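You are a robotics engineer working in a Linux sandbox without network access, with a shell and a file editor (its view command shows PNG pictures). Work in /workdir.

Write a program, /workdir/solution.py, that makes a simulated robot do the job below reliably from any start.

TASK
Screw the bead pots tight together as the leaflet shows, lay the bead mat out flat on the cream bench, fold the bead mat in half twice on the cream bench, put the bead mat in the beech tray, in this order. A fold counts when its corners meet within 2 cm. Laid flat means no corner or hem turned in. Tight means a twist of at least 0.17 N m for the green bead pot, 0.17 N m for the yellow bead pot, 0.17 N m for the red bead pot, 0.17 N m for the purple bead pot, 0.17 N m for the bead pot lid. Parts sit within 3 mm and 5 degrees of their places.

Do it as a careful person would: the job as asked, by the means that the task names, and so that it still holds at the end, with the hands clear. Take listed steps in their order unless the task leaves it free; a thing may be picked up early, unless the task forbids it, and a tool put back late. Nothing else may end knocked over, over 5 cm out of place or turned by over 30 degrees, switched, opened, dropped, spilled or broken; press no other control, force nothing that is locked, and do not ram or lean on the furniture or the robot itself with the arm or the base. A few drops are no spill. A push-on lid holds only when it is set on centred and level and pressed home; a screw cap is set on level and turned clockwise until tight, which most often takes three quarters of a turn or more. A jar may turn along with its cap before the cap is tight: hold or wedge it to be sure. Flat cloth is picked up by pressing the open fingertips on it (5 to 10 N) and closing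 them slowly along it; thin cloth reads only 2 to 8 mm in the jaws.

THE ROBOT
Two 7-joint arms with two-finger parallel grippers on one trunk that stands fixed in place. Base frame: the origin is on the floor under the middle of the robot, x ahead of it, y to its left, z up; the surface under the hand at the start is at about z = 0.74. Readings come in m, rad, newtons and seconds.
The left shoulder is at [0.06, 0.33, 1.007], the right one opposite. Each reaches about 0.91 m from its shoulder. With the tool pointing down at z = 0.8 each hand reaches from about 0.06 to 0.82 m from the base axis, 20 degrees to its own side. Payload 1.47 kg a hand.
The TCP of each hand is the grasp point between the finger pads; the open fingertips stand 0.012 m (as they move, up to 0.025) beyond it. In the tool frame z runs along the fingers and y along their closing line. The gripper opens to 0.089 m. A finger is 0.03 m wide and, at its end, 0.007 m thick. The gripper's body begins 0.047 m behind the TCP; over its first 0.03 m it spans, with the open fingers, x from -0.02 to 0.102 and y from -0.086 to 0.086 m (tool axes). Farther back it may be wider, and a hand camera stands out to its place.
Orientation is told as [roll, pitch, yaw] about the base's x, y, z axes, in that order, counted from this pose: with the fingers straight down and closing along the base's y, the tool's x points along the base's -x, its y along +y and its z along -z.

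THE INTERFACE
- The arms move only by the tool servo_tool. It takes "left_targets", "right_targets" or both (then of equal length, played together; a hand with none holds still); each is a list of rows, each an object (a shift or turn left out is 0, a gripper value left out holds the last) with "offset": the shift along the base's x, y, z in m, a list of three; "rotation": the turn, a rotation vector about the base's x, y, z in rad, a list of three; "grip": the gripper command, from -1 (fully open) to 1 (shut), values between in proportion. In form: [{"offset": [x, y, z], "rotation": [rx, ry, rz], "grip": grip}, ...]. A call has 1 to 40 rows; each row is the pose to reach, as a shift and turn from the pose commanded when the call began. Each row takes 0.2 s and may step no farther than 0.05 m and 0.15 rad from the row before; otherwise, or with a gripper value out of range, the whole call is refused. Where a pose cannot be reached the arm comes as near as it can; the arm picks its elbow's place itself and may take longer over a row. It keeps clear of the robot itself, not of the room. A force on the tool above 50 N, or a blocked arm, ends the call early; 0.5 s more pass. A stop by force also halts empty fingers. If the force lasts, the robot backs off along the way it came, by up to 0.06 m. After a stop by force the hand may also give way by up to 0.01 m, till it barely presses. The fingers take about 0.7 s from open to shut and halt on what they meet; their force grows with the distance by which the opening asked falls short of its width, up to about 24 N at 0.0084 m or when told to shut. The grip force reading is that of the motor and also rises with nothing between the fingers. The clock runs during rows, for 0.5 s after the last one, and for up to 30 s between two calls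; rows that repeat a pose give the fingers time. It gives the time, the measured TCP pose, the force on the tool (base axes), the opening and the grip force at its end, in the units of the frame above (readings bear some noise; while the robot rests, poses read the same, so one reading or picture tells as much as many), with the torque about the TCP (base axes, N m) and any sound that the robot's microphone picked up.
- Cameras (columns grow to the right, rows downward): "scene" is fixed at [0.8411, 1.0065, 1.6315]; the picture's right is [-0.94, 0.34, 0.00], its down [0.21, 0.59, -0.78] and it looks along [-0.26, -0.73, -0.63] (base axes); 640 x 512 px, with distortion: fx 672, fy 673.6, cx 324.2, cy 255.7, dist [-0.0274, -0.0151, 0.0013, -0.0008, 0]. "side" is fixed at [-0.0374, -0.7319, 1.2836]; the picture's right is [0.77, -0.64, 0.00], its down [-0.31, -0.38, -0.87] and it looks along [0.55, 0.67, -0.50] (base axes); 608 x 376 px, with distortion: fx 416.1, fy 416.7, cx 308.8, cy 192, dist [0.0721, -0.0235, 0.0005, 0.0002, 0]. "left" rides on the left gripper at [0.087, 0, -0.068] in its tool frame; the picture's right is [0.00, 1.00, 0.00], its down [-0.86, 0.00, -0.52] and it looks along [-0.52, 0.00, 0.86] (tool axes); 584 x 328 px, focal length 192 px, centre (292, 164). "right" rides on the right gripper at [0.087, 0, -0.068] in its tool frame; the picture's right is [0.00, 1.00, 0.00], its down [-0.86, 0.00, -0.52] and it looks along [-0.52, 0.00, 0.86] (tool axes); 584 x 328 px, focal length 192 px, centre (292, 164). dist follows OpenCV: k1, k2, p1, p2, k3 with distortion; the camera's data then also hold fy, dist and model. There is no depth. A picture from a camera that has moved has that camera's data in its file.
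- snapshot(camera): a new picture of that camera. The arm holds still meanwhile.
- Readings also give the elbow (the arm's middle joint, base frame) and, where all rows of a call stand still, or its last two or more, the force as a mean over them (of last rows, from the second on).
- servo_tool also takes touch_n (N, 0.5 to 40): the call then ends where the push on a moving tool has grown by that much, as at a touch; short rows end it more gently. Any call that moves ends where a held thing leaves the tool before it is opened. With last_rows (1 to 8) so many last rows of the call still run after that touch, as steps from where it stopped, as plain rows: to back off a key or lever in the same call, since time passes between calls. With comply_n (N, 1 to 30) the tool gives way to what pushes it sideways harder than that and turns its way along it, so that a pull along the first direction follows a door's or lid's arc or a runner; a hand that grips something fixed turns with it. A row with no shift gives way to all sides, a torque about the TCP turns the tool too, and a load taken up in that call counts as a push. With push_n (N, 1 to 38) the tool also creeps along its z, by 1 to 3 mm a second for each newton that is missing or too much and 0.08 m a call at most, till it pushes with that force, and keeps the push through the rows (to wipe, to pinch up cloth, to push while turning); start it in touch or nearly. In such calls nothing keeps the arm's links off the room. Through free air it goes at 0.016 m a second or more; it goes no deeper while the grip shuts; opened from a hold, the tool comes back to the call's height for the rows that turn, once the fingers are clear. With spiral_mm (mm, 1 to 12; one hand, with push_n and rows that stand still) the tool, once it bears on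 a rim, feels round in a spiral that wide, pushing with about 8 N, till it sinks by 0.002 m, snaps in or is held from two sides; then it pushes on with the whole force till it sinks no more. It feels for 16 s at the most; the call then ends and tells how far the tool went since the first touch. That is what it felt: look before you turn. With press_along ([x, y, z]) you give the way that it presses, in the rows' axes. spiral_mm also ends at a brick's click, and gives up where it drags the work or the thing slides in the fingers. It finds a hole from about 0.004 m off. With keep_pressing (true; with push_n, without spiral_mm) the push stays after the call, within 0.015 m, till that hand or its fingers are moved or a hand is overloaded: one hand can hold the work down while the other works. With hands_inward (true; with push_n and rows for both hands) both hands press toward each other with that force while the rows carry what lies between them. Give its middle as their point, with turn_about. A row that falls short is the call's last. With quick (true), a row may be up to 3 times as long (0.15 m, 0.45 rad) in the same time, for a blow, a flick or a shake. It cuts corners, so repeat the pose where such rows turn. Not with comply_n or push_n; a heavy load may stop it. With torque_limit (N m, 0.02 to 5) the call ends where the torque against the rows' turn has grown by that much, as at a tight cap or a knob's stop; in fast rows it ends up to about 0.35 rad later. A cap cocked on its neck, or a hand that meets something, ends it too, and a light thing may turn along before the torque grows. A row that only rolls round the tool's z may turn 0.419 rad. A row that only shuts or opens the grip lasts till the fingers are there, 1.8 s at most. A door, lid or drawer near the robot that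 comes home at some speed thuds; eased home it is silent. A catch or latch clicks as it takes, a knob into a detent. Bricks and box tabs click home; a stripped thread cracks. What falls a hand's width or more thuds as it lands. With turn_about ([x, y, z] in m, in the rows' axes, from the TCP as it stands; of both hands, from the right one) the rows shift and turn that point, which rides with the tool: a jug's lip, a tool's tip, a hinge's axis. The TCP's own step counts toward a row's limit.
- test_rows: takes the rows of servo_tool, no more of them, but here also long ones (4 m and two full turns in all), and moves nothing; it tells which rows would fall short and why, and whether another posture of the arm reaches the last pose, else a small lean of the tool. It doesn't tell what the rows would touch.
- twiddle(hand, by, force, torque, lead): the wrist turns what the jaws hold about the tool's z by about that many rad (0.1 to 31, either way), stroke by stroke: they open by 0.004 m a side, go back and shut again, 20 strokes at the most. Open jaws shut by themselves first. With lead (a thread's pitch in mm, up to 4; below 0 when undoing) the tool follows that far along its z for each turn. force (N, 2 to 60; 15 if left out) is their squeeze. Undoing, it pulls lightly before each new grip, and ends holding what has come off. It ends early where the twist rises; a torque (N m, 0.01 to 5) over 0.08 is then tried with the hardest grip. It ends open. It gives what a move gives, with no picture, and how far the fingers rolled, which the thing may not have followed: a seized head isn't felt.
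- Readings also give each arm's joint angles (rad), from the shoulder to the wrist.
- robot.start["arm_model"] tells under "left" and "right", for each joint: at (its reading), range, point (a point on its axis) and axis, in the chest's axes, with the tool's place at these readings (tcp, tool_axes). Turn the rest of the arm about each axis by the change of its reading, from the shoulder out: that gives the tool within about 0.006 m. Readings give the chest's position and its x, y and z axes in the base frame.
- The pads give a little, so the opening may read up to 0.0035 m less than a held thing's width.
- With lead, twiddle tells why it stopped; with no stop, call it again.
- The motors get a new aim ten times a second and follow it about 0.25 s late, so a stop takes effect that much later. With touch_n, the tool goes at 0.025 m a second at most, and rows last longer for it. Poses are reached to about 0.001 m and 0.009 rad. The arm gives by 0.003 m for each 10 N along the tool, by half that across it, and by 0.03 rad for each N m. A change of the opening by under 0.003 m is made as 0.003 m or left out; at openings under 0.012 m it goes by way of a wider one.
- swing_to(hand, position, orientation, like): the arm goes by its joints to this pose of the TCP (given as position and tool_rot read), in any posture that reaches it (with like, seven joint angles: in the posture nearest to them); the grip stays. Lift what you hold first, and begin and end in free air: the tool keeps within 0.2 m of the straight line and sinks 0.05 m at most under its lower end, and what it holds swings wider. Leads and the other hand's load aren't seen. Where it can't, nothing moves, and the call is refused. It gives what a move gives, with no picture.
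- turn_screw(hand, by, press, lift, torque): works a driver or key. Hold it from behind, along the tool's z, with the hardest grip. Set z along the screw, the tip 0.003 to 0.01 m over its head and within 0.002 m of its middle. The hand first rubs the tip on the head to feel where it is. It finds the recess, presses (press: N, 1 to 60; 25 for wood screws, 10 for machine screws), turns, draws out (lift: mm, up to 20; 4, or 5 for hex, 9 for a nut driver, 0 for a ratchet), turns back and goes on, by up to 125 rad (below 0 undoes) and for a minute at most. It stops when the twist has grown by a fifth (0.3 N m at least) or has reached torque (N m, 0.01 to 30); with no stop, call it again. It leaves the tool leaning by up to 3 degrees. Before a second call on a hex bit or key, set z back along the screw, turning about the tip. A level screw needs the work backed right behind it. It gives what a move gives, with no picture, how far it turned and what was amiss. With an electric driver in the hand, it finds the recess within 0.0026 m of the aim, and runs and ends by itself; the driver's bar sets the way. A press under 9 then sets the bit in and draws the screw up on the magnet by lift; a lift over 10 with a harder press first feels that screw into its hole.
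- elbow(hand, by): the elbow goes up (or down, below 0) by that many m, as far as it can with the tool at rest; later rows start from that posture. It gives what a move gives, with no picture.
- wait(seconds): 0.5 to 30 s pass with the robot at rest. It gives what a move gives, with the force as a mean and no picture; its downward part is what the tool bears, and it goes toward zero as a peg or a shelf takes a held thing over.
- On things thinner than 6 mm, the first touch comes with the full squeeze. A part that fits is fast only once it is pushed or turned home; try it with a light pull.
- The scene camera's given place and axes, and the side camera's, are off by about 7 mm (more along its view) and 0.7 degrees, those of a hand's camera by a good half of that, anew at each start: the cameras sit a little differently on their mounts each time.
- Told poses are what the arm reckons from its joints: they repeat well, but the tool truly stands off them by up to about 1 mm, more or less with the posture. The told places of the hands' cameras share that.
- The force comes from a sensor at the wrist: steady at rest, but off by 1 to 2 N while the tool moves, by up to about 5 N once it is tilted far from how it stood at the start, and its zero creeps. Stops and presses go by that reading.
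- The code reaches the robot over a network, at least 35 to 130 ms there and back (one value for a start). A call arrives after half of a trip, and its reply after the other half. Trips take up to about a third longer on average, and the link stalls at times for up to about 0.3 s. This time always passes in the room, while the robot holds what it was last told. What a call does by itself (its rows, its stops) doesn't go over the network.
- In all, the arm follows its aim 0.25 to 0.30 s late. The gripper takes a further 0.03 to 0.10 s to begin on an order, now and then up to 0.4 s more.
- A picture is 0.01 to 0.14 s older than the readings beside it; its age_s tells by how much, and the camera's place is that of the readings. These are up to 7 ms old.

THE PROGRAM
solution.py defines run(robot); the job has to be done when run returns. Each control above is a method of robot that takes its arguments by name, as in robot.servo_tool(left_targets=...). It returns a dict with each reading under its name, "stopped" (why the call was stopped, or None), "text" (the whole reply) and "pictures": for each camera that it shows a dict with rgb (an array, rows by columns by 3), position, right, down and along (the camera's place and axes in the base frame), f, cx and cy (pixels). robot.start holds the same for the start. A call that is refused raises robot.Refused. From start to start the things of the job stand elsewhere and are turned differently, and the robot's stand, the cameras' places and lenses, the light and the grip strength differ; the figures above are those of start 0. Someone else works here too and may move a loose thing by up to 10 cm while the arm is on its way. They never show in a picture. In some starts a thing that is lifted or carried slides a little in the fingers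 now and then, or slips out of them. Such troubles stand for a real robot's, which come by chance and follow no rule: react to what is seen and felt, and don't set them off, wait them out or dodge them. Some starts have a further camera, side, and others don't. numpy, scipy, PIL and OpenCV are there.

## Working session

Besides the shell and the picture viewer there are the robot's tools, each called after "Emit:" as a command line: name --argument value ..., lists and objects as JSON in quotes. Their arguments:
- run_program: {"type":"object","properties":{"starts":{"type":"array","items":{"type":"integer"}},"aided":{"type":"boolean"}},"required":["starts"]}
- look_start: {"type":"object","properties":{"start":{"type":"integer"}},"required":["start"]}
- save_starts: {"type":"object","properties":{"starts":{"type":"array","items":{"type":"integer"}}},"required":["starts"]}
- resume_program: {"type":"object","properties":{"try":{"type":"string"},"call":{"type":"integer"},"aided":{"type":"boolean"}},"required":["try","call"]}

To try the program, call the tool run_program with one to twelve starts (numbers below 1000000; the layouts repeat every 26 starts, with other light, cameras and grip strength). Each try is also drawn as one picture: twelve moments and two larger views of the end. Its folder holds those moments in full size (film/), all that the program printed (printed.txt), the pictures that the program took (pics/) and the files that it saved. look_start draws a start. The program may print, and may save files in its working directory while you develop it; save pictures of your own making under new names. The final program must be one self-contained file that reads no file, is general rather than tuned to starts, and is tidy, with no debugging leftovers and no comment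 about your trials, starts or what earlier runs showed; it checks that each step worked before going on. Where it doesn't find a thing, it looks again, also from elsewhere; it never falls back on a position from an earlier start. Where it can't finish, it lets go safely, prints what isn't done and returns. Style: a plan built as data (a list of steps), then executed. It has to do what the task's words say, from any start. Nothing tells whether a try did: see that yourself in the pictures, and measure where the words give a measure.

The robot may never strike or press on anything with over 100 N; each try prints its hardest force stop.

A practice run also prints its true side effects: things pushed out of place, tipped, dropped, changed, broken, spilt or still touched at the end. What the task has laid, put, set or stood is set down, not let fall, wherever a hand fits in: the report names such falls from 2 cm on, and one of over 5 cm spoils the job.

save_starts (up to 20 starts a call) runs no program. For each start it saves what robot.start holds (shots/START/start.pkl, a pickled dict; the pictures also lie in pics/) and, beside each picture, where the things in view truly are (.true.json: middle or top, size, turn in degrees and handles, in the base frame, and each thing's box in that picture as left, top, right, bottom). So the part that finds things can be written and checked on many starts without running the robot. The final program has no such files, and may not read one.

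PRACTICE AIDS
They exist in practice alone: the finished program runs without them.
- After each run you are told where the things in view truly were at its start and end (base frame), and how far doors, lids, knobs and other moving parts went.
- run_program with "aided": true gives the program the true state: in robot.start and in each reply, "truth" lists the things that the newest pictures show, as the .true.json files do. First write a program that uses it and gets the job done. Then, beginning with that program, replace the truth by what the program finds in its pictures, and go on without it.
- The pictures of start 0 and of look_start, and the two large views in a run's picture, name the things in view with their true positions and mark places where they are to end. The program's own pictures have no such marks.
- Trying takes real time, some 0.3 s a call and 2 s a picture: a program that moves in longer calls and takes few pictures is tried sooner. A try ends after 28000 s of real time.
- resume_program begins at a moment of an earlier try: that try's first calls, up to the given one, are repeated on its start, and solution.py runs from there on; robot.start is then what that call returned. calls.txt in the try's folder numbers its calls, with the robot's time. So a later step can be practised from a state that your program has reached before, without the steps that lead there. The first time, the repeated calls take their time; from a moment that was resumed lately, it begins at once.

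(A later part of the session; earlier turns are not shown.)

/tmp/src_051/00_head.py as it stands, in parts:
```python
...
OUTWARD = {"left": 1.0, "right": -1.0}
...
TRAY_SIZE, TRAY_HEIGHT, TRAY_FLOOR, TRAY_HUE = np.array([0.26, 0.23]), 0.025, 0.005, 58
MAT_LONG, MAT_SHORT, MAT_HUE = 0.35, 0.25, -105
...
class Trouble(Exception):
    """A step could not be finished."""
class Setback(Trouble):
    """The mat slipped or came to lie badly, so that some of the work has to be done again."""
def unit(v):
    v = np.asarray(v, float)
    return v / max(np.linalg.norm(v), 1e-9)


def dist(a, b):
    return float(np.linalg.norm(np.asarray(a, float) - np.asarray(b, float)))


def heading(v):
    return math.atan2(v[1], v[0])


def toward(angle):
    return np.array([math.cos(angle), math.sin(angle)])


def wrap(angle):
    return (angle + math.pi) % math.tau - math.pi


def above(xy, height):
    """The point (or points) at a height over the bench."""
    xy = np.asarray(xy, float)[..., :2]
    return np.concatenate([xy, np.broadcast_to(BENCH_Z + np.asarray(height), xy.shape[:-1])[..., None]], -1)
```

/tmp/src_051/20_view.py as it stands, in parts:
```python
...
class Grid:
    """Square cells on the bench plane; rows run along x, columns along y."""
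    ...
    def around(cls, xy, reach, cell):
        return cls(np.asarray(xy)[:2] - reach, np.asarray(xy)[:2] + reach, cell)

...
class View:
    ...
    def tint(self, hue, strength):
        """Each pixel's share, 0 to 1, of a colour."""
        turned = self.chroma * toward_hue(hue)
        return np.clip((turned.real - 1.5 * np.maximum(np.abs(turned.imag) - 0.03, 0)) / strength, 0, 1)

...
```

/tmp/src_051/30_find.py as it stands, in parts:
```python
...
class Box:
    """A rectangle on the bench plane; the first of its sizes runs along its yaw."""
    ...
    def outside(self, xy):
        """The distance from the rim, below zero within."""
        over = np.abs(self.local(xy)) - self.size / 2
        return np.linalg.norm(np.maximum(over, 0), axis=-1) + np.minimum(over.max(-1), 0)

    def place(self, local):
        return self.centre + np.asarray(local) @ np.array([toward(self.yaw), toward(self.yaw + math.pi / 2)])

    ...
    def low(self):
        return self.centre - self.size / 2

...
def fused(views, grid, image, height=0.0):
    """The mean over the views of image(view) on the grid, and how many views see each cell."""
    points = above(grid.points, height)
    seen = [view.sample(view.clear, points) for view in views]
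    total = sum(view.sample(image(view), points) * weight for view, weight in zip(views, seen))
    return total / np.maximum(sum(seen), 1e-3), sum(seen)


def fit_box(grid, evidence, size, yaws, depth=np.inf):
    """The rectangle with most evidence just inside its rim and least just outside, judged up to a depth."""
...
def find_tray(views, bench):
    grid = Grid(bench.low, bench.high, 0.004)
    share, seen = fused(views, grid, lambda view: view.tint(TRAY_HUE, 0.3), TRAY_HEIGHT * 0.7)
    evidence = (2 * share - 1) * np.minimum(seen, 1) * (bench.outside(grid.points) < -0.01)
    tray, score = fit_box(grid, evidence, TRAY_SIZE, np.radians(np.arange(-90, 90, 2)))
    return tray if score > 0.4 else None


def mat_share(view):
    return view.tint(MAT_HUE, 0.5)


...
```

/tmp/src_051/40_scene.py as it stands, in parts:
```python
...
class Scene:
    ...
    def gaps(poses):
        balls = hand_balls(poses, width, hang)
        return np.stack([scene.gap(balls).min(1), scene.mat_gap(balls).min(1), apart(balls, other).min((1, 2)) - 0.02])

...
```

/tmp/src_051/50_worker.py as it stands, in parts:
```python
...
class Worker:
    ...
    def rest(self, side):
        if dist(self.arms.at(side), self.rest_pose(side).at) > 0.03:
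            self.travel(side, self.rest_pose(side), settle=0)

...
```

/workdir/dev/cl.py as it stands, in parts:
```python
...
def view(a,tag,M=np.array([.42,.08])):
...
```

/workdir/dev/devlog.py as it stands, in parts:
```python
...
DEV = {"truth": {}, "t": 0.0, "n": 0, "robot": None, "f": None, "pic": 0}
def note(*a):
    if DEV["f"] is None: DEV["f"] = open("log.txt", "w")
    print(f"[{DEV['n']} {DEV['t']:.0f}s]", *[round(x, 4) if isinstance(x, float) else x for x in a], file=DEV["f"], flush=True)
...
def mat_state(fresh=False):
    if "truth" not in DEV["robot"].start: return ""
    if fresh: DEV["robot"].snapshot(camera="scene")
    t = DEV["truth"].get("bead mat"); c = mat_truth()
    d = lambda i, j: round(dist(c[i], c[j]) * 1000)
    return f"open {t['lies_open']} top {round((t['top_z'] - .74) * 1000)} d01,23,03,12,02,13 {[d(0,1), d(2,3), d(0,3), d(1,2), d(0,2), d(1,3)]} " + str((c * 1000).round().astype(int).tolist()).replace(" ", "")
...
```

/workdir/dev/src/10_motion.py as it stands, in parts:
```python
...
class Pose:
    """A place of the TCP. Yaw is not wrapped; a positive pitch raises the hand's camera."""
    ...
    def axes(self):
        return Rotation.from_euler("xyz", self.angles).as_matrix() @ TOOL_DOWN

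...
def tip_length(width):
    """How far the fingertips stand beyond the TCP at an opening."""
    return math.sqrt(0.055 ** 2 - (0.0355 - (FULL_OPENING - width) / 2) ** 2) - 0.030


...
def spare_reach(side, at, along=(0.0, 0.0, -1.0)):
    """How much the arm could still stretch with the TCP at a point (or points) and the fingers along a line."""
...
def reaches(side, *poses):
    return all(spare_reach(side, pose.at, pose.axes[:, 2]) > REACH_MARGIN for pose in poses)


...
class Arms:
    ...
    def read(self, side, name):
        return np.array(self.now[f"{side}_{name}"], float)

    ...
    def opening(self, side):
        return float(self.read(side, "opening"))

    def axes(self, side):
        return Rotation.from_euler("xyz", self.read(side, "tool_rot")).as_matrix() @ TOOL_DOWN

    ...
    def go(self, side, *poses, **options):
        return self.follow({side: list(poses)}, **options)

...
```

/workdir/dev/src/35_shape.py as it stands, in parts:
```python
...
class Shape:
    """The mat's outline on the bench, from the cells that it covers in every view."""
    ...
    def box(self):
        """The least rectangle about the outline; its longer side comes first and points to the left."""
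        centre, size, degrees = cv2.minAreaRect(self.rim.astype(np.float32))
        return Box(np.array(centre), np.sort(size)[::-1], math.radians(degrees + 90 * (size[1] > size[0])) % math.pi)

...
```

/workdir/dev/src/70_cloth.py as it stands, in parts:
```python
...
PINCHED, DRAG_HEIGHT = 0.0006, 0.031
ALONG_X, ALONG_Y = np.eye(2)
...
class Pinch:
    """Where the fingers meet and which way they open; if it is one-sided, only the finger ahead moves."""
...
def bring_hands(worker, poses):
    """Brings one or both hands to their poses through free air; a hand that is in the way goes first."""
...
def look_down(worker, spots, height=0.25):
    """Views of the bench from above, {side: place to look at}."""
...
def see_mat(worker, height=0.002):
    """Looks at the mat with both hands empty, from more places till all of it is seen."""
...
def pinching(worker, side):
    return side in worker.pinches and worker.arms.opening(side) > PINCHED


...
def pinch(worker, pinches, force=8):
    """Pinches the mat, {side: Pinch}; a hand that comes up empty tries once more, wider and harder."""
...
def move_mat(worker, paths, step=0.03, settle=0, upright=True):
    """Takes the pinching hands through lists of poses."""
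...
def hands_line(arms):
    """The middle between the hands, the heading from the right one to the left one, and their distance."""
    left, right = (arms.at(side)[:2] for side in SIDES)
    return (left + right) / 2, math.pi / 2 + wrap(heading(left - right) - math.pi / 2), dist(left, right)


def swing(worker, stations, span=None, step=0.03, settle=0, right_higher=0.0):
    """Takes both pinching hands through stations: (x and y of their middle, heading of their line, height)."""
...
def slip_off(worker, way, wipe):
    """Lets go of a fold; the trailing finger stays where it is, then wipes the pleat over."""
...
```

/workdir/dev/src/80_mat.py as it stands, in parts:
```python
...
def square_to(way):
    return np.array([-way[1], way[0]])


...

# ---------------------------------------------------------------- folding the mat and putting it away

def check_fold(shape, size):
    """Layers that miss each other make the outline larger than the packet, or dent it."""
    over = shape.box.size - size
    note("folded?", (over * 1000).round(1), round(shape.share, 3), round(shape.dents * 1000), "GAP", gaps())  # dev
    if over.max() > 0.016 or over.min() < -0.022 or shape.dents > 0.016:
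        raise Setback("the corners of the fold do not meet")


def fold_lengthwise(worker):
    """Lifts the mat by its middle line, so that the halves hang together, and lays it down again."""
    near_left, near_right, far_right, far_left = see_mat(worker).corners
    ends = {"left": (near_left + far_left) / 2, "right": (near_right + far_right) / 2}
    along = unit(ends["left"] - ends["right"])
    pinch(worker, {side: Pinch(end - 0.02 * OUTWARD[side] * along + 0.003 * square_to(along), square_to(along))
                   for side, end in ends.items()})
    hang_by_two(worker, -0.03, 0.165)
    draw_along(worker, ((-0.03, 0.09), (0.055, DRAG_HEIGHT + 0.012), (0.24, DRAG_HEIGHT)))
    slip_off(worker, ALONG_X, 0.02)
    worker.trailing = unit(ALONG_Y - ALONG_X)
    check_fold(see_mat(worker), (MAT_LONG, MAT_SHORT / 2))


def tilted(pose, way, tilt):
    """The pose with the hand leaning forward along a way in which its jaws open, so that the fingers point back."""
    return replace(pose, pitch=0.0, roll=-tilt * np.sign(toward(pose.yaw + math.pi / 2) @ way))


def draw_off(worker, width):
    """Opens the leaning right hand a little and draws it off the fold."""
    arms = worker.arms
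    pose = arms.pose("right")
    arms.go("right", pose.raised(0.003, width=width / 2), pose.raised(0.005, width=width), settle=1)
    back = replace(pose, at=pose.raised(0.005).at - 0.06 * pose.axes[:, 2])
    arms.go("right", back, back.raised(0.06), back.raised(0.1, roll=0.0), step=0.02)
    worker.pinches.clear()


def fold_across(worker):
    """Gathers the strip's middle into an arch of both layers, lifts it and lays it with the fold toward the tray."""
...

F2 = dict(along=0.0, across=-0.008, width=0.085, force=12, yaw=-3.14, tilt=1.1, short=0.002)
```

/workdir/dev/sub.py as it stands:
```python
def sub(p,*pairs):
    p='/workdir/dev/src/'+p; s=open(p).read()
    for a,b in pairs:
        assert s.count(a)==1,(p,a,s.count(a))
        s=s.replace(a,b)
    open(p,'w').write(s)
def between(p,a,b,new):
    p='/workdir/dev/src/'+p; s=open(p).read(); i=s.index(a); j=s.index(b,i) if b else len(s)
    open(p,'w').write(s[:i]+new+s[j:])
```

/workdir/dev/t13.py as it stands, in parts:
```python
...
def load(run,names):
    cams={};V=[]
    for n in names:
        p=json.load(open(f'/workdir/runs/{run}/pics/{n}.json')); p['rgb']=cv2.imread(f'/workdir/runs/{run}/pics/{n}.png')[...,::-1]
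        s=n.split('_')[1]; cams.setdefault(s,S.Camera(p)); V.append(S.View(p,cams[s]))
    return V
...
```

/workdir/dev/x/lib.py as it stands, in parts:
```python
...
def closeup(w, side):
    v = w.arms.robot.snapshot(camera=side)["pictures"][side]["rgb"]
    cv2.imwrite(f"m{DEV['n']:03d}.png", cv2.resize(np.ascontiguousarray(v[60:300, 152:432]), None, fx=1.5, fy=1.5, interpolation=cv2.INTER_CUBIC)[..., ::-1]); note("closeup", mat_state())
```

```bash
cd /workdir/dev; cat src/60_pots.py
```

```text
# ---------------------------------------------------------------- the bead pots

NECK, POT_WEIGHT = 0.003, 0.56
SEATING_TWIST, TIGHT_TWIST = 0.07, 0.33
HOLDER = Pose(above((0.0, 0.0), 0.056), math.radians(-100), math.radians(78), FULL_OPENING)


def hang_of(scene, part, pitch=0.0):
    """How far under the TCP the foot of a held part, or of the tower, is."""
    top, foot = scene.top_of(part)
    tips = tip_length(2 * POT_RADIUS) * math.cos(pitch) + 0.015 * abs(math.sin(pitch))
    return foot + tips + (0.003 if top is LID else 0.008)


def grasps(worker, part, sides, pitches=(0.0,), liked=None):
    """The grasps that have room around a part, as (cost, side, pose), the best first."""
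    scene, found = worker.scene, []
    xy = scene.places[part]
    for side in sides:
        low, high = yaw_range(side, xy)
        poses = [Pose(above(xy, hang_of(scene, part, pitch)), yaw, pitch, width)
                 for pitch in pitches for width in (0.074, 0.062) for yaw in np.linspace(low, high, 23)]
        for pose in poses:
            if reaches(side, pose, pose.raised(0.06)):
                balls = hand_balls([pose, pose.raised(0.03), pose.raised(0.06)], pose.width)
                gap, mat_gap = scene.gap(balls, part).min(), scene.mat_gap(balls).min()
                sight_line = np.array([*above(xy - 0.045 * toward(pose.yaw), 0.02), 0.015])
                hidden = min(scene.gap(sight_line, part), scene.mat_gap(sight_line[None])[0]) < 0
                turn = abs(pose.yaw - (liked(side) if liked else worker.arms.pose(side).yaw))
                cost = (200 * max(0.02 - gap, 0) + 120 * max(0.015 - mat_gap, 0) + 0.3 * turn + 2 * abs(pose.pitch)
                        + (pose.width < 0.07) + 2 * hidden + 2 * dist(SHOULDER[side][:2], xy))
                found += [(cost, side, pose)] * bool(gap > 0.005)
    return sorted(found, key=lambda grasp: grasp[0])


def pick(worker, part, choices):
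    """Takes a part or the tower by the best of choices(); returns the hand, or None if there is no choice."""
    arms, scene = worker.arms, worker.scene
    for _ in range(8):
        if part not in scene.places:
            worker.search(part)
        if not (found := choices()):
            return None
        _, side, pose = found[0]
        worker.rest(other_side(side))
        worker.travel(side, pose.raised(0.06))
        xy = worker.locate(side, part)
        note("hover", part.name, side, round(pose.yaw, 2), pose.pitch, pose.width, xy, off(part, xy))  # dev
        if xy is None:
            worker.search(part)
            continue
        pose = pose.over(xy)
        if dist(xy, arms.at(side)[:2]) > 0.015 or scene.gap(hand_balls([pose], pose.width), part).min() < 0.003:
            continue
        arms.go(side, pose.raised(scene.top_of(part)[0].height + 0.002), settle=1)
        xy = None if arms.go(side, pose, step=0.01, touch_n=8) else worker.locate(side, part, close=True)
        note("down", xy, off(part, xy), arms.now["stopped"])  # dev
        if xy is not None and dist(xy, pose.at[:2]) < 0.007:
            arms.go_exactly(side, pose.over(xy))
            if abs(arms.grip(side, 0.0) - 2 * POT_RADIUS) < 0.004:
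                worker.hang[side] = arms.pose(side).height
                worker.moved(part)
                return side
            arms.grip(side, pose.width)
        arms.go(side, arms.pose(side).raised(0.06))
    raise Trouble(f"the {part.name} could not be taken")


def holds(worker, side):
    return worker.hang[side] > 0 and worker.arms.opening(side) > 2 * POT_RADIUS - 0.005


def let_go(worker, side, width=0.07):
    arms = worker.arms
    arms.ease(side)
    arms.grip(side, width)
    worker.hang[side] = 0.0
    arms.go(side, arms.pose(side).raised(0.055))


def carry(worker, side, part, goal):
    """Carries what a hand holds to a pose; if it is lost on the way, its likely place is noted."""
    arms = worker.arms
    stopped = worker.travel(side, goal)
    if holds(worker, side):
        return not stopped
    note("lost", part.name, arms.at(side), stopped)  # dev
    worker.hang[side] = 0.0
    worker.moved(part, arms.at(side))
    arms.go(side, arms.pose(side).raised(0.05, width=FULL_OPENING))
    worker.search(part)
    return False


def put_down(worker, side, part, xy):
    """Sets what a hand holds on the bench; returns whether it got there."""
    arms = worker.arms
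    pose, hang = arms.pose(side), worker.hang[side]
    low, high = yaw_range(side, xy)
    poses = [pose.over(xy, hang + 0.012, yaw=yaw) for yaw in np.linspace(low, high, 23)]
    gaps = worker.scene.gap(hand_balls([pose.raised(-0.012) for pose in poses], 0.07)).min(1)
    costs = [200 * max(0.025 - gap, 0) + 0.3 * abs(goal.yaw - pose.yaw) + 99 * (not reaches(side, goal))
             for goal, gap in zip(poses, gaps)]
    if not carry(worker, side, part, poses[np.argmin(costs)]) and not holds(worker, side):
        return False
    arms.go(side, arms.pose(side).raised(-0.024), step=0.004, touch_n=3)
    worker.moved(part, arms.at(side))
    let_go(worker, side)
    return dist(worker.scene.places[part], xy) < 0.02


def upright_reach(side, xy, margin=0.025):
    """Whether a hand reaches a place (or places) with its fingers down, from the bench to over the tower."""
    return np.minimum(*(spare_reach(side, above(xy, height)) for height in (0.03, 0.22))) > margin


def hands_for(xy):
    return [side for side in SIDES if upright_reach(side, xy, REACH_MARGIN)]


def free_place(scene, part, side, site, near):
    """A place with room, in the reach of this hand and of one that reaches the tower's site."""
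    points = scene.grid.points
    served = np.any([upright_reach(hand, points) for hand in hands_for(site)], axis=0)
    away = np.linalg.norm(points - site, axis=-1)
    score = (np.minimum(scene.room(points, part), 0.06) + np.minimum(away, 0.14)
             - 0.05 * np.linalg.norm(points - near, axis=-1) - ~(served & upright_reach(side, points)))
    return scene.grid.best(score)[0]


def shift(worker, part, site):
    """Moves a part that is hard to get at, or in the way, to an open place."""
    side = pick(worker, part, lambda: grasps(worker, part, SIDES, (0.0, 0.35, -0.35, 0.6, 0.8, 1.0)))
    if side is None:
        raise Trouble(f"no hand can get at the {part.name}")
    put_down(worker, side, part, free_place(worker.scene, part, side, site, worker.arms.at(side)[:2]))


def choose_site(scene):
    """Where the tower is built: with room for the turning hand, and in reach along with the parts."""
    points, blue = scene.grid.points, scene.places[BLUE]
    reach = {side: upright_reach(side, points, 0.035) for side in SIDES}
    fixed = np.min([scene.leaflet.outside(points) - 0.10, scene.tray.outside(points) - 0.05, scene.from_mat - 0.06,
                    -scene.bench.outside(points) - 0.07, points[..., 0] - 0.32], axis=0)
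    cost = 100 * np.maximum(-fixed, 0) + 50 * ~reach["left"] + 0.6 * (np.linalg.norm(points - blue, axis=-1) > 0.004)
    for part, xy in scene.places.items():
        away = np.linalg.norm(points - xy, axis=-1)
        served = np.any([reach[side] & (spare_reach(side, above(xy, 0.03)) > 0.02) for side in SIDES], axis=0)
        cost += 1.2 * ~served + 0.3 * away
        if part is not BLUE:
            cost += 1.5 * (away < room_needed(part)) + 8 * np.maximum(0.14 - away, 0)
    return scene.grid.best(-cost)[0]


def room_needed(part):
    """How far from the tower a part must stand to be fetched when its turn comes."""
    return (0.0, 0.075, 0.085, 0.10, 0.105, 0.105)[TOWER.index(part)]


def stand_base(worker):
    """Clears a site for the tower and stands the lowest pot on it."""
    scene = worker.scene
    site = choose_site(scene)
    note("site", site, {p.name[:3]: round(dist(xy, site), 3) for p, xy in scene.places.items()})  # dev
    for _ in range(12):
        near = [part for part in TOWER[1:] if dist(scene.places[part], site) < room_needed(part) - 0.005]
        if near:
            shift(worker, near[0], site)
        elif dist(scene.places[BLUE], site) < 0.012:
            return
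        elif side := pick(worker, BLUE, lambda: grasps(worker, BLUE, hands_for(site))):
            put_down(worker, side, BLUE, site)
        else:
            shift(worker, BLUE, site)
    raise Trouble("no site could be cleared for the tower")


def screwing_yaw(side, xy):
    """The yaw from which a hand can turn farthest clockwise."""
    return yaw_range(side, xy)[1] - 0.1


def line_up(worker, side, part):
    """Brings the held part exactly over the tower; returns whether it did."""
    arms, scene = worker.arms, worker.scene
    hang = worker.hang[side]
    for _ in range(6):
        xy = scene.places[BLUE]
        if side not in hands_for(xy):
            return False
        over = Pose(above(xy, scene.height(BLUE) + hang + 0.016), screwing_yaw(side, xy))
        if dist(arms.at(side), over.at) > 0.012 and not carry(worker, side, part, over):
            return False
        xy = worker.locate(side, BLUE, close=True)
        held, contrast = Outline(worker.look(side), [part], arms.at(side)[:2], arms.pose(side).height - hang).fit(0.006)
        note("line up", xy, off(BLUE, xy), "held", (held - arms.at(side)[:2]) * 1000, off(part, held), contrast)  # dev
        slid = (held - arms.at(side)[:2]) @ toward(over.yaw)
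        if xy is None or contrast < 0.12 or abs(slid) > 0.003 or not holds(worker, side):
            return False
        if dist(xy, held) < 0.012:
            arms.go_exactly(side, over.over(xy - slid * toward(over.yaw)).raised(-0.009))
            return True
    return False


def turn_on(worker, side):
    """Sets the held part on the tower's neck and turns it till it is seated; returns whether it went in."""
    arms, scene = worker.arms, worker.scene
    foot = scene.top_of(BLUE)[1]
    hang, start, alone = worker.hang[side], arms.pose(side), arms.weigh(side)
    arms.go(side, start.raised(-0.018), step=0.003, touch_n=3)
    arms.rows(side, [{}] * 4, push_n=10)
    first = arms.pose(side).height
    note("set on", round(first - hang - foot, 4), arms.read(side, "ft_force"), state())  # dev
    if not holds(worker, side) or abs(first - hang - foot - POT_PITCH - NECK) > 0.005:
        return False
    arms.roll({side: -4.5}, push_n=10)
    note("turned", round(first - arms.pose(side).height, 4), arms.read(side, "ft_force"), arms.read(side, "ft_torque"), state())  # dev
    for _ in range(3):
        arms.ease(side)
        arms.grip(side, 0.062)
        arms.roll({side: 2.8})
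        arms.go_exactly(side, arms.pose(side).over(start.at, first - 0.001, pitch=0.0, roll=0.0))
        arms.grip(side, 0.0)
        arms.rows(side, [{}] * 3, push_n=12)
        stopped = arms.roll({side: -2.8}, step=0.3, push_n=12, torque_limit=SEATING_TWIST)
        note("turned", round(first - arms.pose(side).height, 4), arms.read(side, "ft_force"), arms.read(side, "ft_torque"), round(arms.pose(side).yaw - start.yaw, 2), stopped, state())  # dev
        if stopped:
            break
    seated = arms.pose(side).over(arms.at(side), first - NECK)
    arms.go(side, seated.raised(0.007), step=0.004)
    gain = arms.weigh(side) - alone
    note("weigh", gain, gain / len(scene.stack))  # dev
    if gain < 0.5 * POT_WEIGHT * len(scene.stack):
        return False
    arms.go(side, seated.raised(-0.004), step=0.003, touch_n=2)
    return True


def screw_on(worker, part):
    """Fetches a part and screws it on top of the tower."""
    arms, scene = worker.arms, worker.scene
    for _ in range(6):
        side = pick(worker, part, lambda: grasps(worker, part, hands_for(scene.places[BLUE]),
                                                 liked=lambda hand: screwing_yaw(hand, scene.places[BLUE])))
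        if side is None:
            shift(worker, part, scene.places[BLUE])
        elif line_up(worker, side, part) and turn_on(worker, side):
            scene.stack.append(part)
            worker.moved(BLUE, arms.at(side))
            let_go(worker, side)
            return
        elif holds(worker, side):
            arms.go(side, arms.pose(side).raised(0.012))
            put_down(worker, side, part, free_place(scene, part, side, scene.places[BLUE], scene.places[BLUE]))
            worker.search(BLUE)
    raise Trouble(f"the {part.name} would not go on")


def holder_poses(xy):
    """Where the right hand waits beside the tower, and where it holds the lowest pot."""
    back = toward(HOLDER.yaw)
    return [HOLDER.over(xy + back * distance) for distance in (0.085, 0.011)]


def tightening_place(scene, near):
    grid = Grid(scene.bench.low + 0.07, scene.bench.high - 0.07, 0.02)
    places = grid.points.reshape(-1, 2)
    places = places[(spare_reach("left", above(places, 0.22)) > 0.03) & (places[:, 0] > 0.34) & (places[:, 1] < 0.42)]

    def cost(xy):
        poses = holder_poses(xy)
        balls = np.concatenate([hand_balls(poses, FULL_OPENING).reshape(-1, 4), [(*above(xy, 0.02), 0.04)],
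                                [(*above(xy, 0.2), 0.11)]])
        gap = min(scene.gap(balls, BLUE).min(), scene.mat_gap(balls).min())
        return (100 * max(0.02 - gap, 0) + 9 * (not reaches("right", *poses)) + dist(xy, near)
                + 2 * dist(xy, (0.47, 0.02)))

    return min(places, key=cost)


def tighten(worker):
    """One hand holds the lowest pot while the other twists the lid, which tightens every joint between them."""
    arms, scene = worker.arms, worker.scene
    for _ in range(5):
        if "left" not in hands_for(scene.places[BLUE]):
            shift(worker, BLUE, np.array([0.45, 0.1]))
        place = tightening_place(scene, scene.places[BLUE])
        square = yaws_like("left", place, HOLDER.yaw)[-1]
        if not pick(worker, BLUE, lambda: grasps(worker, BLUE, ["left"], liked=lambda hand: square + 0.9)):
            continue
        hang = worker.hang["left"]
        waiting, holding = holder_poses(place)
        if carry(worker, "left", BLUE, Pose(above(place, hang + 0.008), square + 0.9)):
            worker.travel("right", waiting.raised(0.1))
            arms.go("right", waiting, step=0.025)
            arms.go("left", Pose(above(place, hang + HOLDER.height - 0.006), square + 0.9), step=0.012, settle=1)
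            tight = holds(worker, "left") and twist_held(worker, holding, square)
            arms.go("right", waiting, step=0.02)
            if holds(worker, "left"):
                arms.go("left", arms.pose("left").over(place, hang + 0.012), step=0.012)
            worker.rest("right")
            if holds(worker, "left"):
                put_down(worker, "left", BLUE, parking_place(scene) if tight else place)
            else:
                worker.hang["left"] = 0.0
                worker.search(BLUE)
            if tight:
                return
    raise Trouble("the tower could not be tightened")


def twist_held(worker, holding, square):
    """Closes the right hand on the lifted tower and twists with the left; returns whether the twist was reached."""
    arms = worker.arms
    top, twist = arms.pose("left"), 0.0
    if not arms.go("right", holding, step=0.015, settle=1, touch_n=10):
        slack = arms.read("left", "ft_torque")[2]
        arms.grip("right", 0.0)
        note("holding", arms.read("left", "ft_force"), arms.read("right", "ft_force"), slack, arms.read("right", "elbow"), state())  # dev
        for _ in range(30):
            if twist > TIGHT_TWIST or not holds(worker, "left") or abs(arms.opening("right") - 2 * POT_RADIUS) > 0.004:
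                break
            if arms.pose("left").yaw < square - 0.8:
                arms.grip("left", 0.062)
                arms.roll({"left": top.yaw - arms.pose("left").yaw})
                arms.go_exactly("left", top)
                arms.grip("left", 0.0)
            arms.roll({"left": -0.3 if twist < 0.25 else -0.15}, step=0.075, settle=1)
            twist = arms.read("left", "ft_torque")[2] - slack
            note("twist", round(twist, 3), round(arms.pose("left").yaw - square, 2), arms.read("right", "ft_torque"), state())  # dev
    arms.grip("right", FULL_OPENING)
    return twist > TIGHT_TWIST


def parking_place(scene):
    """Where the finished tower is farthest from the work on the mat."""
    points, near, line = scene.grid.points, scene.bench.low[0], mat_line(scene)
    work = [Box(np.array([near + 0.18, line - 0.2]), np.array([0.40, 0.84])),
            Box(np.array([near + 0.1, line + 0.2]), np.array([0.26, 0.44]))]
    score = (np.min([np.minimum(box.outside(points), 0.22) for box in work] + [scene.from_mat], axis=0)
             + 3 * np.minimum(scene.room(points, BLUE), 0.06) - ~upright_reach("left", points))
    return scene.grid.best(score)[0]


def mat_line(scene):
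    """The y about which the mat is laid out: as near straight ahead as the tray allows."""
    return max(0.0, scene.tray.corners[:, 1].max() + 0.23)
```

```bash
cd /workdir/dev; ./last.sh 'travel|elbow' 230 | tail -22; cat last.sh; ls /workdir; ls /workdir/runs 2>/dev/null | tail -3
```

```text
060_start8
[8 264s] mat area 1.003 True open 0.98 top 11 [354,352,239,248,433,424] [[533,182,4],[552,-171,1],[304,-186,1],[295,166,1]]
[14 293s] pinched {'left': (0.0023,0.0344),'right': (0.0023,0.0334)}
[17 301s] laid open 0.47 top 50 [344,337,7,3,343,338] [[392,15,2],[418,-328,6],[416,-327,8],[388,9,3]]
[19 304s] off open 0.5 top 32 [343,336,6,4,342,337] [[392,15,2],[419,-327,7],[417,-326,10],[390,9,3]]
[24 311s] mat area 0.502 True open 0.5 top 32 [343,336,6,4,342,337] [[392,15,2],[419,-327,7],[417,-326,10],[390,9,3]]
[27 314s] end [ 0.421 -0.3191] [ 0.537 -0.3111] rim [ 0.423 -0.2951] open 0.5 top 32 [343,336,6,4,342,337] [[392,15,2],[419,-327,7],[417,-326,10],[390,9,3]]
[27 314s] depth 0.0149
[32 327s] closeup open 0.5 top 32 [343,336,6,4,342,337] [[392,15,2],[419,-327,7],[417,-326,10],[390,9,3]]
[34 328s] closeup open 0.48 top 40 [336,329,6,7,335,331] [[392,15,2],[423,-320,6],[420,-319,12],[390,9,3]]
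[35 330s] scooped 0.004 [2.4 0.7 2. ] [ 0.4694 -0.3209 0.7802]
[36 330s] closeup open 0.48 top 40 [306,321,5,20,326,301] [[392,14,2],[428,-290,6],[424,-310,6],[390,9,3]]
[38 334s] turn open 0.29 top 150 [227,220,5,17,224,223] [[392,14,2],[422,-175,125],[409,-167,133],[390,9,3]]
[40 338s] turn open 0.24 top 80 [93,81,5,26,84,89] [[392,14,2],[410,-48,69],[392,-30,74],[390,9,3]]
[42 339s] turn open 0.24 top 44 [49,26,6,26,30,46] [[394,10,4],[406,-28,33],[388,-11,24],[391,5,4]]
[43 339s] closeup open 0.24 top 44 [49,26,6,26,30,46] [[394,10,4],[406,-28,33],[388,-11,24],[391,5,4]]
[46 344s] off open 0.28 top 18 [20,34,5,12,30,23] [[393,10,1],[383,26,8],[385,38,10],[391,5,2]]
[46 344s] 34
[48 344s] END B[598,-615,16]/0 top[0,0]/0 cpu 1.6323
#!/bin/bash
cd /workdir/runs; d=$(ls -d [0-9]* | sort | tail -1); echo $d; grep -Ev "travel|${1:-elbow}" $d/log.txt | sed 's/d01,23,03,12,02,13//; s/, /,/g; s/np.float64//g; s/  */ /g' | cut -c1-${2:-160}
dev
pics
runs
shots
solution.py
start0
view
058_start8
059_start8
060_start8
```

```bash
cd /workdir/dev; sed -n 1,140p src/30_find.py
```

```text
# ---------------------------------------------------------------- finding things

@dataclass(frozen=True)
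class Box:
    """A rectangle on the bench plane; the first of its sizes runs along its yaw."""
    centre: np.ndarray
    size: np.ndarray
    yaw: float = 0.0

    def local(self, xy):
        return (np.asarray(xy)[..., :2] - self.centre) @ np.array([toward(self.yaw), toward(self.yaw + math.pi / 2)]).T

    def outside(self, xy):
        """The distance from the rim, below zero within."""
        over = np.abs(self.local(xy)) - self.size / 2
        return np.linalg.norm(np.maximum(over, 0), axis=-1) + np.minimum(over.max(-1), 0)

    def place(self, local):
        return self.centre + np.asarray(local) @ np.array([toward(self.yaw), toward(self.yaw + math.pi / 2)])

    @property
    def corners(self):
        return self.place(np.array([(1, 1), (-1, 1), (-1, -1), (1, -1)]) * self.size / 2)

    @property
    def low(self):
        return self.centre - self.size / 2

    @property
    def high(self):
        return self.centre + self.size / 2


def fused(views, grid, image, height=0.0):
    """The mean over the views of image(view) on the grid, and how many views see each cell."""
    points = above(grid.points, height)
    seen = [view.sample(view.clear, points) for view in views]
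    total = sum(view.sample(image(view), points) * weight for view, weight in zip(views, seen))
    return total / np.maximum(sum(seen), 1e-3), sum(seen)


def fit_box(grid, evidence, size, yaws, depth=np.inf):
    """The rectangle with most evidence just inside its rim and least just outside, judged up to a depth."""
    offsets = Grid.around((0, 0), math.ceil((np.linalg.norm(size) / 2 + 0.05) / grid.cell) * grid.cell
                          + grid.cell / 4, grid.cell).points + grid.cell / 4
    best = None, -np.inf
    for yaw in yaws:
        box = Box(np.zeros(2), size, yaw)
        rim, judged = box.outside(offsets), box.local(offsets)[..., 0] + size[0] / 2 < depth
        kernel = (np.clip(-rim / grid.cell, -1, 1) * (np.abs(rim) < 0.04) * judged).astype(np.float32)
        centre, score = grid.best(cv2.filter2D(evidence.astype(np.float32), -1, kernel / np.abs(kernel).sum(),
                                               borderType=cv2.BORDER_CONSTANT))
        if score > best[1]:
            best = Box(centre, size, float(yaw)), score
    return best


def find_bench(views):
    grid = Grid((0.05, -1.25), (1.15, 1.35), 0.005)
    share, seen = fused(views, grid, View.bare_bench)
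    bench, score = fit_box(grid, (2 * share - 1) * np.minimum(seen, 1), BENCH_SIZE, [0.0])
    return bench if score > 0.25 else None


def find_leaflet(views, bench):
    grid = Grid(bench.low + (0.25, 0.0), bench.high + (0.05, 0.0), 0.004)
    paper, seen = fused(views, grid, lambda view: (1 - view.bare_bench()) * (np.abs(view.smooth_chroma(2.5)) < 0.24))
    evidence = (2 * paper - 1) * np.minimum(seen, 1) * (bench.outside(grid.points) < -0.02)
    leaflet, score = fit_box(grid, evidence, np.array([LEAFLET_DEPTH, LEAFLET_WIDTH]),
                             np.radians(np.arange(-4, 5, 1.0)), depth=0.08)
    return leaflet if score > 0.25 else None


def leaflet_corners(leaflet):
    """The corners of the wedge that the leaning leaflet takes up."""
    grown = replace(leaflet, size=leaflet.size + 0.012).corners
    return np.concatenate([above(grown, 0.0), above(grown[[0, 3]] - 0.03 * toward(leaflet.yaw), LEAFLET_HEIGHT)])


def can_corners(xy, height):
    rim = xy + POT_RADIUS * np.array([toward(angle) for angle in np.arange(8) * math.tau / 8])
    return np.concatenate([above(rim, 0.0), above(rim, height)])


def find_tray(views, bench):
    grid = Grid(bench.low, bench.high, 0.004)
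    share, seen = fused(views, grid, lambda view: view.tint(TRAY_HUE, 0.3), TRAY_HEIGHT * 0.7)
    evidence = (2 * share - 1) * np.minimum(seen, 1) * (bench.outside(grid.points) < -0.01)
    tray, score = fit_box(grid, evidence, TRAY_SIZE, np.radians(np.arange(-90, 90, 2)))
    return tray if score > 0.4 else None


def mat_share(view):
    return view.tint(MAT_HUE, 0.5)


def levels(stack, foot=0.0):
    """The parts of a stack with the heights of their feet, the topmost first."""
    return [(part, foot + POT_PITCH * level) for level, part in enumerate(stack)][::-1]


def top_response(view, part, grid, foot):
    """How much each cell looks like the middle of a part's top, and whether the view shows the cell."""
    points = above(grid.points, foot + min(part.height, 0.02))
    seen = view.sample(view.clear, points)

    def contrast(image, weight, inner, outer):
        values = view.sample(image, points) * weight
        middle, ring = (grid.ring_mean(values, *span) / np.maximum(grid.ring_mean(weight, *span), 0.05)
                        for span in ((0, 0.018), (inner, outer)))
        return middle, ring

    if part is LID:
        bluer, lighter, pale = view.whiteness()
        pale = view.sample(pale, points)
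        gains = [np.subtract(*contrast(image, pale, 0.032, 0.042)) for image in (bluer, lighter + 0.3 * bluer)]
        response = np.clip(np.minimum(*gains), 0, 1) * grid.ring_mean(pale, 0, 0.02) ** 2
    else:
        middle, ring = contrast(view.tint(part.hue, part.strength), seen, 0.042, 0.052)
        response = middle - ring
        if part is BLUE:
            beads = grid.ring_mean(view.sample(view.dots(), above(grid.points, foot + BEAD_HEIGHT)), 0, 0.015)
            beads = np.clip((beads - 0.008) / 0.02, 0, 1)
            response = (middle - (1 - 0.7 * beads) * ring) * (0.55 + 0.45 * beads)
    nearness = (0.35 / np.linalg.norm(points - view.origin, axis=-1)) ** 2
    return response, np.clip(5 * grid.ring_mean(seen, 0, 0.025) - 4, 0, 1) * nearness


def wall_response(view, part, grid, foot):
    """How much the wall of a pot inside a tower would show that pot's colour, for a tower on each cell."""
    facing = view.origin[:2] - grid.points
    wall = grid.points + POT_RADIUS * facing / np.linalg.norm(facing, axis=-1, keepdims=True)
    tint = cv2.GaussianBlur(view.tint(part.hue, 0.3 * part.strength) * view.clear, (0, 0), 1.0)
    return np.clip(1.6 * grid.ring_mean(view.sample(tint, above(wall, foot + 0.006)), 0, 0.008), 0, 1)


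def spot(views, stack, grid, allowed=True):
    """The rough place of a part, or of a tower of parts, by all views together, and how sure it is."""
    (top, foot), *lower = levels(stack)
    total = weights = 0.0
```

```bash
cd /workdir/dev; cat > /tmp/e.py <<'EOF'
from sub import *
between('80_mat.py', '# ---------------------------------------------------------------- folding the mat and putting it away', 'F2 = dict(', '''# ---------------------------------------------------------------- folding the mat and putting it away

OVERHANG, FROM_HEM, SCOOP_TILT = 0.04, 0.048, 0.98


def see_tray(worker):
    """Looks at the tray from above, from more places if it is not where it was."""
    scene, views = worker.scene, []
    for aside in (0.0, 0.12, -0.12):
        views += look_down(worker, {"right": scene.tray.centre + aside * ALONG_Y})
        if tray := find_tray(views, scene.bench, scene.tray):
            note("tray", tray.centre, round(tray.yaw, 3), DEV["truth"].get("beech tray", {}).get("centre"), DEV["truth"].get("beech tray", {}).get("yaw"))  # dev
            scene.tray = tray
            return tray
    raise Trouble("the tray is nowhere to be seen")


def left_rim(tray):
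    """The middle of the tray's left rim, and the way that leads out of the tray over it."""
    out, depth = max(((toward(tray.yaw + turn * math.pi / 2), tray.size[turn % 2]) for turn in range(4)),
                     key=lambda option: option[0][1])
    return tray.centre + out * depth / 2, out


def strip_place(scene):
    """Where the middle of the first fold is to lie, and the way along it from the tray."""
    rim, out = left_rim(scene.tray)
    along = unit(out + ALONG_Y)
    slide = np.clip(scene.bench.low[0] + 0.17 - (rim + 0.14 * along)[0], -0.05, 0.05)
    middle = rim - slide * square_to(out) + (MAT_LONG / 2 - OVERHANG) * along
    return middle - (MAT_SHORT / 4 - 0.01) * square_to(along), along


def check_fold(shape, size):
    """Layers that miss each other make the outline larger than the packet, or dent it."""
    over = shape.box.size - size
    note("folded?", (over * 1000).round(1), round(shape.share, 3), round(shape.dents * 1000), "GAP", gaps())  # dev
    if over.max() > 0.016 or over.min() < -0.022 or shape.dents > 0.016:
        raise Setback("the corners of the fold do not meet")


def fold_lengthwise(worker):
    """Lifts the mat by its middle line, so that the halves hang together, and lays it with one end on the tray's rim."""
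    scene = worker.scene
    see_tray(worker)
    near_left, near_right, far_right, far_left = see_mat(worker).corners
    ends = {"left": (near_left + far_left) / 2, "right": (near_right + far_right) / 2}
    along = unit(ends["left"] - ends["right"])
    pinch(worker, {side: Pinch(end - 0.02 * OUTWARD[side] * along + 0.003 * square_to(along), square_to(along))
                   for side, end in ends.items()})
    end, along = strip_place(scene)
    way, angle = -square_to(along), heading(along)
    run = (end[0] - scene.bench.low[0] + 0.04) / way[0]
    middle, first_angle, _ = hands_line(worker.arms)
    swing(worker, [(*middle, first_angle, 0.15), (*(end - run * way), angle, 0.165)], settle=1)
    stations = ((run, 0.09), (run - 0.095, DRAG_HEIGHT + 0.012), (0.0, DRAG_HEIGHT))
    swing(worker, [(*(end - back * way), angle, height) for back, height in stations],
          step=0.022, settle=1, right_higher=TRAY_HEIGHT + 0.003)
    slip_off(worker, way, 0.02)
    scene.mat_at, worker.trailing = end - 0.05 * way, unit(ALONG_Y - ALONG_X)


def scoop_pose(tip, height, way, width, tilt=SCOOP_TILT):
    """The right hand with its fingers slanting down along a way and the lower fingertip at a place.

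    Below zero, the tilt turns the hand over, so that the fingers slant the other way.
    """
    pose = Pose(np.zeros(3), wrap(heading(way) - math.pi / 2) - math.pi, width=width, roll=-tilt)
    _, across, along = pose.axes.T
    return replace(pose, at=above(tip, height) - tip_length(width) * along + width / 2 * across * np.sign(across[2]))


def scoop(worker, tip, way, run, height, rise):
    """Pushes the lower finger of the right hand under an edge of the mat and shuts the jaws on it."""
    arms, width = worker.arms, 0.05
    start = scoop_pose(tip - run * way, height, way, width)
    worker.rest("left")
    bring_hands(worker, {"right": start.raised(0.08)})
    arms.go("right", start, step=0.02, settle=1)
    arms.go("right", scoop_pose(tip, height, way, width), step=0.008, settle=1)
    closeup(worker, "right")  # dev
    arms.go("right", *(scoop_pose(tip, height + rise * share, way, width * (1 - share)) for share in (0.25, 0.5, 0.75, 1.0)),
            settle=3)
    worker.pinches["right"] = Pinch(tip, way)
    note("scooped", arms.opening("right"), arms.read("right", "ft_force"), mat_state(True), DEV["truth"].get("beech tray", {}).get("centre"))  # dev
    if not pinching(worker, "right"):
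        raise Setback("the edge of the bead mat could not be taken")


def draw_off(worker, width):
    """Opens the slanting right hand a little and draws it off the mat."""
    arms = worker.arms
    pose = arms.pose("right")
    arms.go("right", pose.raised(0.003, width=width / 2), pose.raised(0.005, width=width), settle=1)
    back = replace(pose, at=pose.raised(0.005).at - 0.06 * pose.axes[:, 2])
    arms.go("right", back, back.raised(0.06), back.raised(0.1, roll=0.0), step=0.02, persist=True)
    worker.pinches.clear()


def fold_across(worker):
    """Takes both layers of the end that lies on the tray's rim and turns them over, like a page, on to the other end."""
    scene = worker.scene
    strip = see_mat(worker)
    check_fold(strip, (MAT_LONG - 0.005, MAT_SHORT / 2))
    near_left, near_right, _, far_left = strip.corners
    rim, out = left_rim(scene.tray)
    along = toward(strip.box.yaw)
    raised = Shape(look_down(worker, {"right": near_right + 0.05 * ALONG_X}, 0.16), Grid.around(rim, 0.16, 0.002), 0.024).rim
    near_right, far_right = (raised[np.argmax(raised @ (sign * square_to(along) - along))] for sign in (1, -1))
    edge = near_right + FROM_HEM * unit(far_right - near_right)
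    depth = ((rim - edge) @ out - F2["from_rim"]) / (along @ out)
    tip, goal = edge + depth * along, near_left + FROM_HEM * unit(far_left - near_left)
    note("end", near_right, far_right, "depth", depth, "held", MAT_LONG - dist(tip, goal), mat_state())  # dev
    scoop(worker, tip, along, depth + 0.015, 0.013, 0.014)
    goal = goal - (MAT_LONG - dist(tip, goal) + F2["extra"]) * along
    last = next((tilt for tilt in (0.8, 0.65, 0.5) if reaches("right", scoop_pose(goal, 0.02, along, 0.0, -tilt))), 0.35)
    turn = [scoop_pose(tip + (goal - tip) * (1 - math.cos(math.pi * share)) / 2,
                       0.027 - 0.008 * share + 0.115 * math.sin(math.pi * share), along, 0.0,
                       SCOOP_TILT - (SCOOP_TILT + last) * share) for share in np.linspace(0.1, 1, 10)]
    move_mat(worker, {"right": turn}, step=0.02, settle=1, upright=False)
    note("turned", last, mat_state(True))  # dev
    draw_off(worker, 0.016)
    scene.mat_at = goal - 0.06 * along


def put_in_tray(worker):
    """Takes the packet by its fold and draws it over the tray's rim, so that its layers trail together."""
    tray = see_tray(worker)
    packet = see_mat(worker)
    check_fold(packet, (MAT_LONG / 2, MAT_SHORT / 2))
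    along, (_, out) = toward(packet.box.yaw), left_rim(tray)
    tip = packet.box.place((F2["deep"] - packet.box.size[0] / 2, 0.0))
    scoop(worker, tip, along, F2["deep"] + 0.015, F2["low"], 0.006)
    end = tray.centre - (MAT_LONG / 4 - F2["deep"] + 0.002) * out
    stations = ((tip - 0.04 * along, 0.075, along, SCOOP_TILT), (end + 0.19 * out, 0.075, out, SCOOP_TILT),
                (end + 0.09 * out, 0.075, out, SCOOP_TILT), (end + 0.02 * out, 0.045, out, 0.9), (end, 0.024, out, 0.8))
    move_mat(worker, {"right": [scoop_pose(xy, height, way, 0.0, tilt) for xy, height, way, tilt in stations]},
             step=0.018, settle=1, upright=False)
    note("laid", worker.arms.read("right", "ft_force"), mat_state(True))  # dev
    draw_off(worker, 0.02)
    worker.scene.mat_at = tray.centre
    shape = see_mat(worker, TRAY_FLOOR + 0.004)
    note("in tray", tray.outside(shape.rim).max())  # dev
    check_fold(shape, (MAT_LONG / 2, MAT_SHORT / 2))


''')
sub('80_mat.py', ('F2 = dict(along=0.0, across=-0.008, width=0.085, force=12, yaw=-3.14, tilt=1.1, short=0.002)', 'F2 = dict(from_rim=0.016, extra=0.003, deep=0.015, low=0.0075)'))
between('30_find.py', 'def find_tray(', 'def mat_share(', '''def find_tray(views, bench, last=None):
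    """The tray; if its last place is given, exactly, from views that were taken above it."""
    if last is None:
        grid, height, yaws = Grid(bench.low, bench.high, 0.004), TRAY_HEIGHT * 0.7, np.radians(np.arange(-90, 90, 2))
    else:
        grid, height, yaws = Grid.around(last.centre, 0.3, 0.002), TRAY_HEIGHT, last.yaw + np.radians(np.arange(-20, 21))
    share, seen = fused(views, grid, lambda view: view.tint(TRAY_HUE, 0.3), height)
    evidence = (2 * share - 1) * np.minimum(seen, 1) * (bench.outside(grid.points) < -0.01)
    tray, score = fit_box(grid, evidence, TRAY_SIZE, yaws)
    return tray if score > 0.4 else None


''')
EOF
cat sub.py; PYTHONPATH=. python3 /tmp/e.py; tail -3 src/80_mat.py; : > x/f.py; ./ex.sh 'w.scene.mat_at = np.array([.45, 0.]); fold_lengthwise(w); fold_across(w); put_in_tray(w)'; python3 ck.py
cat > t14.py <<'EOF'
import json, glob, sys, math, numpy as np
sys.path.insert(0, '/workdir'); import solution as S
from types import SimpleNamespace as NS
for n in range(26):
    T = {}
    for f in glob.glob(f'/workdir/shots/{n}/pics/*.true.json'):
        j = json.load(open(f)); j = j if isinstance(j, list) else j.get('things', j)
        for t in j: T[t['name'] + '/top' * ('top' in t)] = t
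    b = S.Box(np.array(T['cream bench/top']['top'][:2]), S.BENCH_SIZE); t = T['beech tray']
    tray = S.Box(np.array(t['centre'][:2]), S.TRAY_SIZE, math.radians(t['yaw'] + 90)); sc = NS(bench=b, tray=tray)
    end, along = S.strip_place(sc); rim, out = S.left_rim(tray); way = -S.square_to(along)
    L, R = end + .155 * along + .035 * way, end - .155 * along + .035 * way
    tip = end - .065 * way - .15 * along; goal = tip + .29 * along; fin = tray.centre - .075 * out
    sp = lambda side, p: round(1000 * S.spare_reach(side, p.at, p.axes[:, 2]))
    print(n, 'x0', round(b.low[0], 2), 'end', end.round(2), 'ang', round(math.degrees(S.heading(along)) - 90), 'L', sp('left', S.Pose(S.above(L, .03), 0)), 'R', sp('right', S.Pose(S.above(R, .06), 0)),
          'scoop', sp('right', S.scoop_pose(tip, .013, along, .05)), 'goal', [sp('right', S.scoop_pose(goal, .02, along, 0., -k)) for k in (.8, .5, .2)], 'fin', sp('right', S.scoop_pose(fin, .02, out, 0., .8)), 'hem', (end - .115 * way - .175 * along - b.low)[0].round(2), (end - .115 * way + .175 * along - b.low)[0].round(2))
EOF
python3 t14.py
```

```text
def sub(p,*pairs):
    p='/workdir/dev/src/'+p; s=open(p).read()
    for a,b in pairs:
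        assert s.count(a)==1,(p,a,s.count(a))
        s=s.replace(a,b)
    open(p,'w').write(s)
def between(p,a,b,new):
    p='/workdir/dev/src/'+p; s=open(p).read(); i=s.index(a); j=s.index(b,i) if b else len(s)
    open(p,'w').write(s[:i]+new+s[j:])


F2 = dict(from_rim=0.016, extra=0.003, deep=0.015, low=0.0075)
undefined set()
0 x0 0.34 end [ 0.56 -0.08] ang 2 L 134 R 171 scoop 252 goal [-12, 46, 105] fin 189 hem 0.11 0.1
1 x0 0.39 end [ 0.61 -0.13] ang 2 L 68 R 126 scoop 186 goal [0, 53, 104] fin 101 hem 0.12 0.1Traceback (most recent call last):
  File "/workdir/dev/t14.py", line 9, in <module>
    b = S.Box(np.array(T['cream bench/top']['top'][:2]), S.BENCH_SIZE); t = T['beech tray']
                                                                            ~^^^^^^^^^^^^^^
KeyError: 'beech tray'
```

```bash
cd /workdir/dev; sed -i "s|    b = S.Box(np.array(T\['cream|    if 'beech tray' not in T: print(n, 'no tray'); continue\n    b = S.Box(np.array(T['cream|" t14.py; python3 t14.py | sed 's/  */ /g'
```

```text
0 x0 0.34 end [ 0.56 -0.08] ang 2 L 134 R 171 scoop 252 goal [-12, 46, 105] fin 189 hem 0.11 0.1
1 x0 0.39 end [ 0.61 -0.13] ang 2 L 68 R 126 scoop 186 goal [0, 53, 104] fin 101 hem 0.12 0.1
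2 no tray
3 no tray
4 x0 0.39 end [ 0.61 -0.13] ang 9 L 84 R 111 scoop 145 goal [38, 85, 130] fin 21 hem 0.14 0.08
5 x0 0.39 end [ 0.61 -0.15] ang 4 L 65 R 124 scoop 172 goal [20, 70, 119] fin 91 hem 0.12 0.1
6 x0 0.29 end [ 0.56 -0.12] ang -6 L 99 R 200 scoop 292 goal [-14, 47, 110] fin 207 hem 0.14 0.17
7 no tray
8 x0 0.29 end [ 0.51 -0.15] ang 4 L 147 R 223 scoop 260 goal [84, 141, 197] fin 167 hem 0.12 0.1
9 x0 0.24 end [ 0.46 -0.32] ang -4 L 51 R 268 scoop 242 goal [202, 257, 308] fin 104 hem 0.1 0.13
10 no tray
11 x0 0.29 end [ 0.51 -0.13] ang 2 L 153 R 227 scoop 281 goal [57, 116, 175] fin 168 hem 0.11 0.1
12 no tray
13 no tray
14 x0 0.29 end [ 0.51 -0.11] ang 2 L 165 R 223 scoop 286 goal [43, 103, 163] fin 208 hem 0.12 0.1
15 no tray
16 no tray
17 no tray
18 x0 0.24 end [0.54 0.27] ang -10 L 171 R 59 scoop 249 goal [-353, -279, -201] fin 358 hem 0.16 0.22
19 x0 0.29 end [ 0.51 -0.16] ang -7 L 115 R 253 scoop 326 goal [38, 101, 166] fin 240 hem 0.09 0.13
20 x0 0.29 end [ 0.52 -0.25] ang -6 L 56 R 239 scoop 262 goal [111, 167, 223] fin 147 hem 0.1 0.13
21 no tray
22 x0 0.24 end [ 0.46 -0.14] ang 0 L 187 R 283 scoop 336 goal [79, 143, 207] fin 226 hem 0.11 0.11
23 x0 0.39 end [ 0.61 -0.15] ang 8 L 72 R 114 scoop 144 goal [47, 94, 138] fin 17 hem 0.13 0.08
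24 x0 0.29 end [ 0.51 -0.11] ang 2 L 164 R 226 scoop 294 goal [35, 96, 157] fin 222 hem 0.11 0.1
25 x0 0.29 end [ 0.51 -0.19] ang -4 L 106 R 244 scoop 288 goal [80, 139, 199] fin 196 hem 0.1 0.12
```

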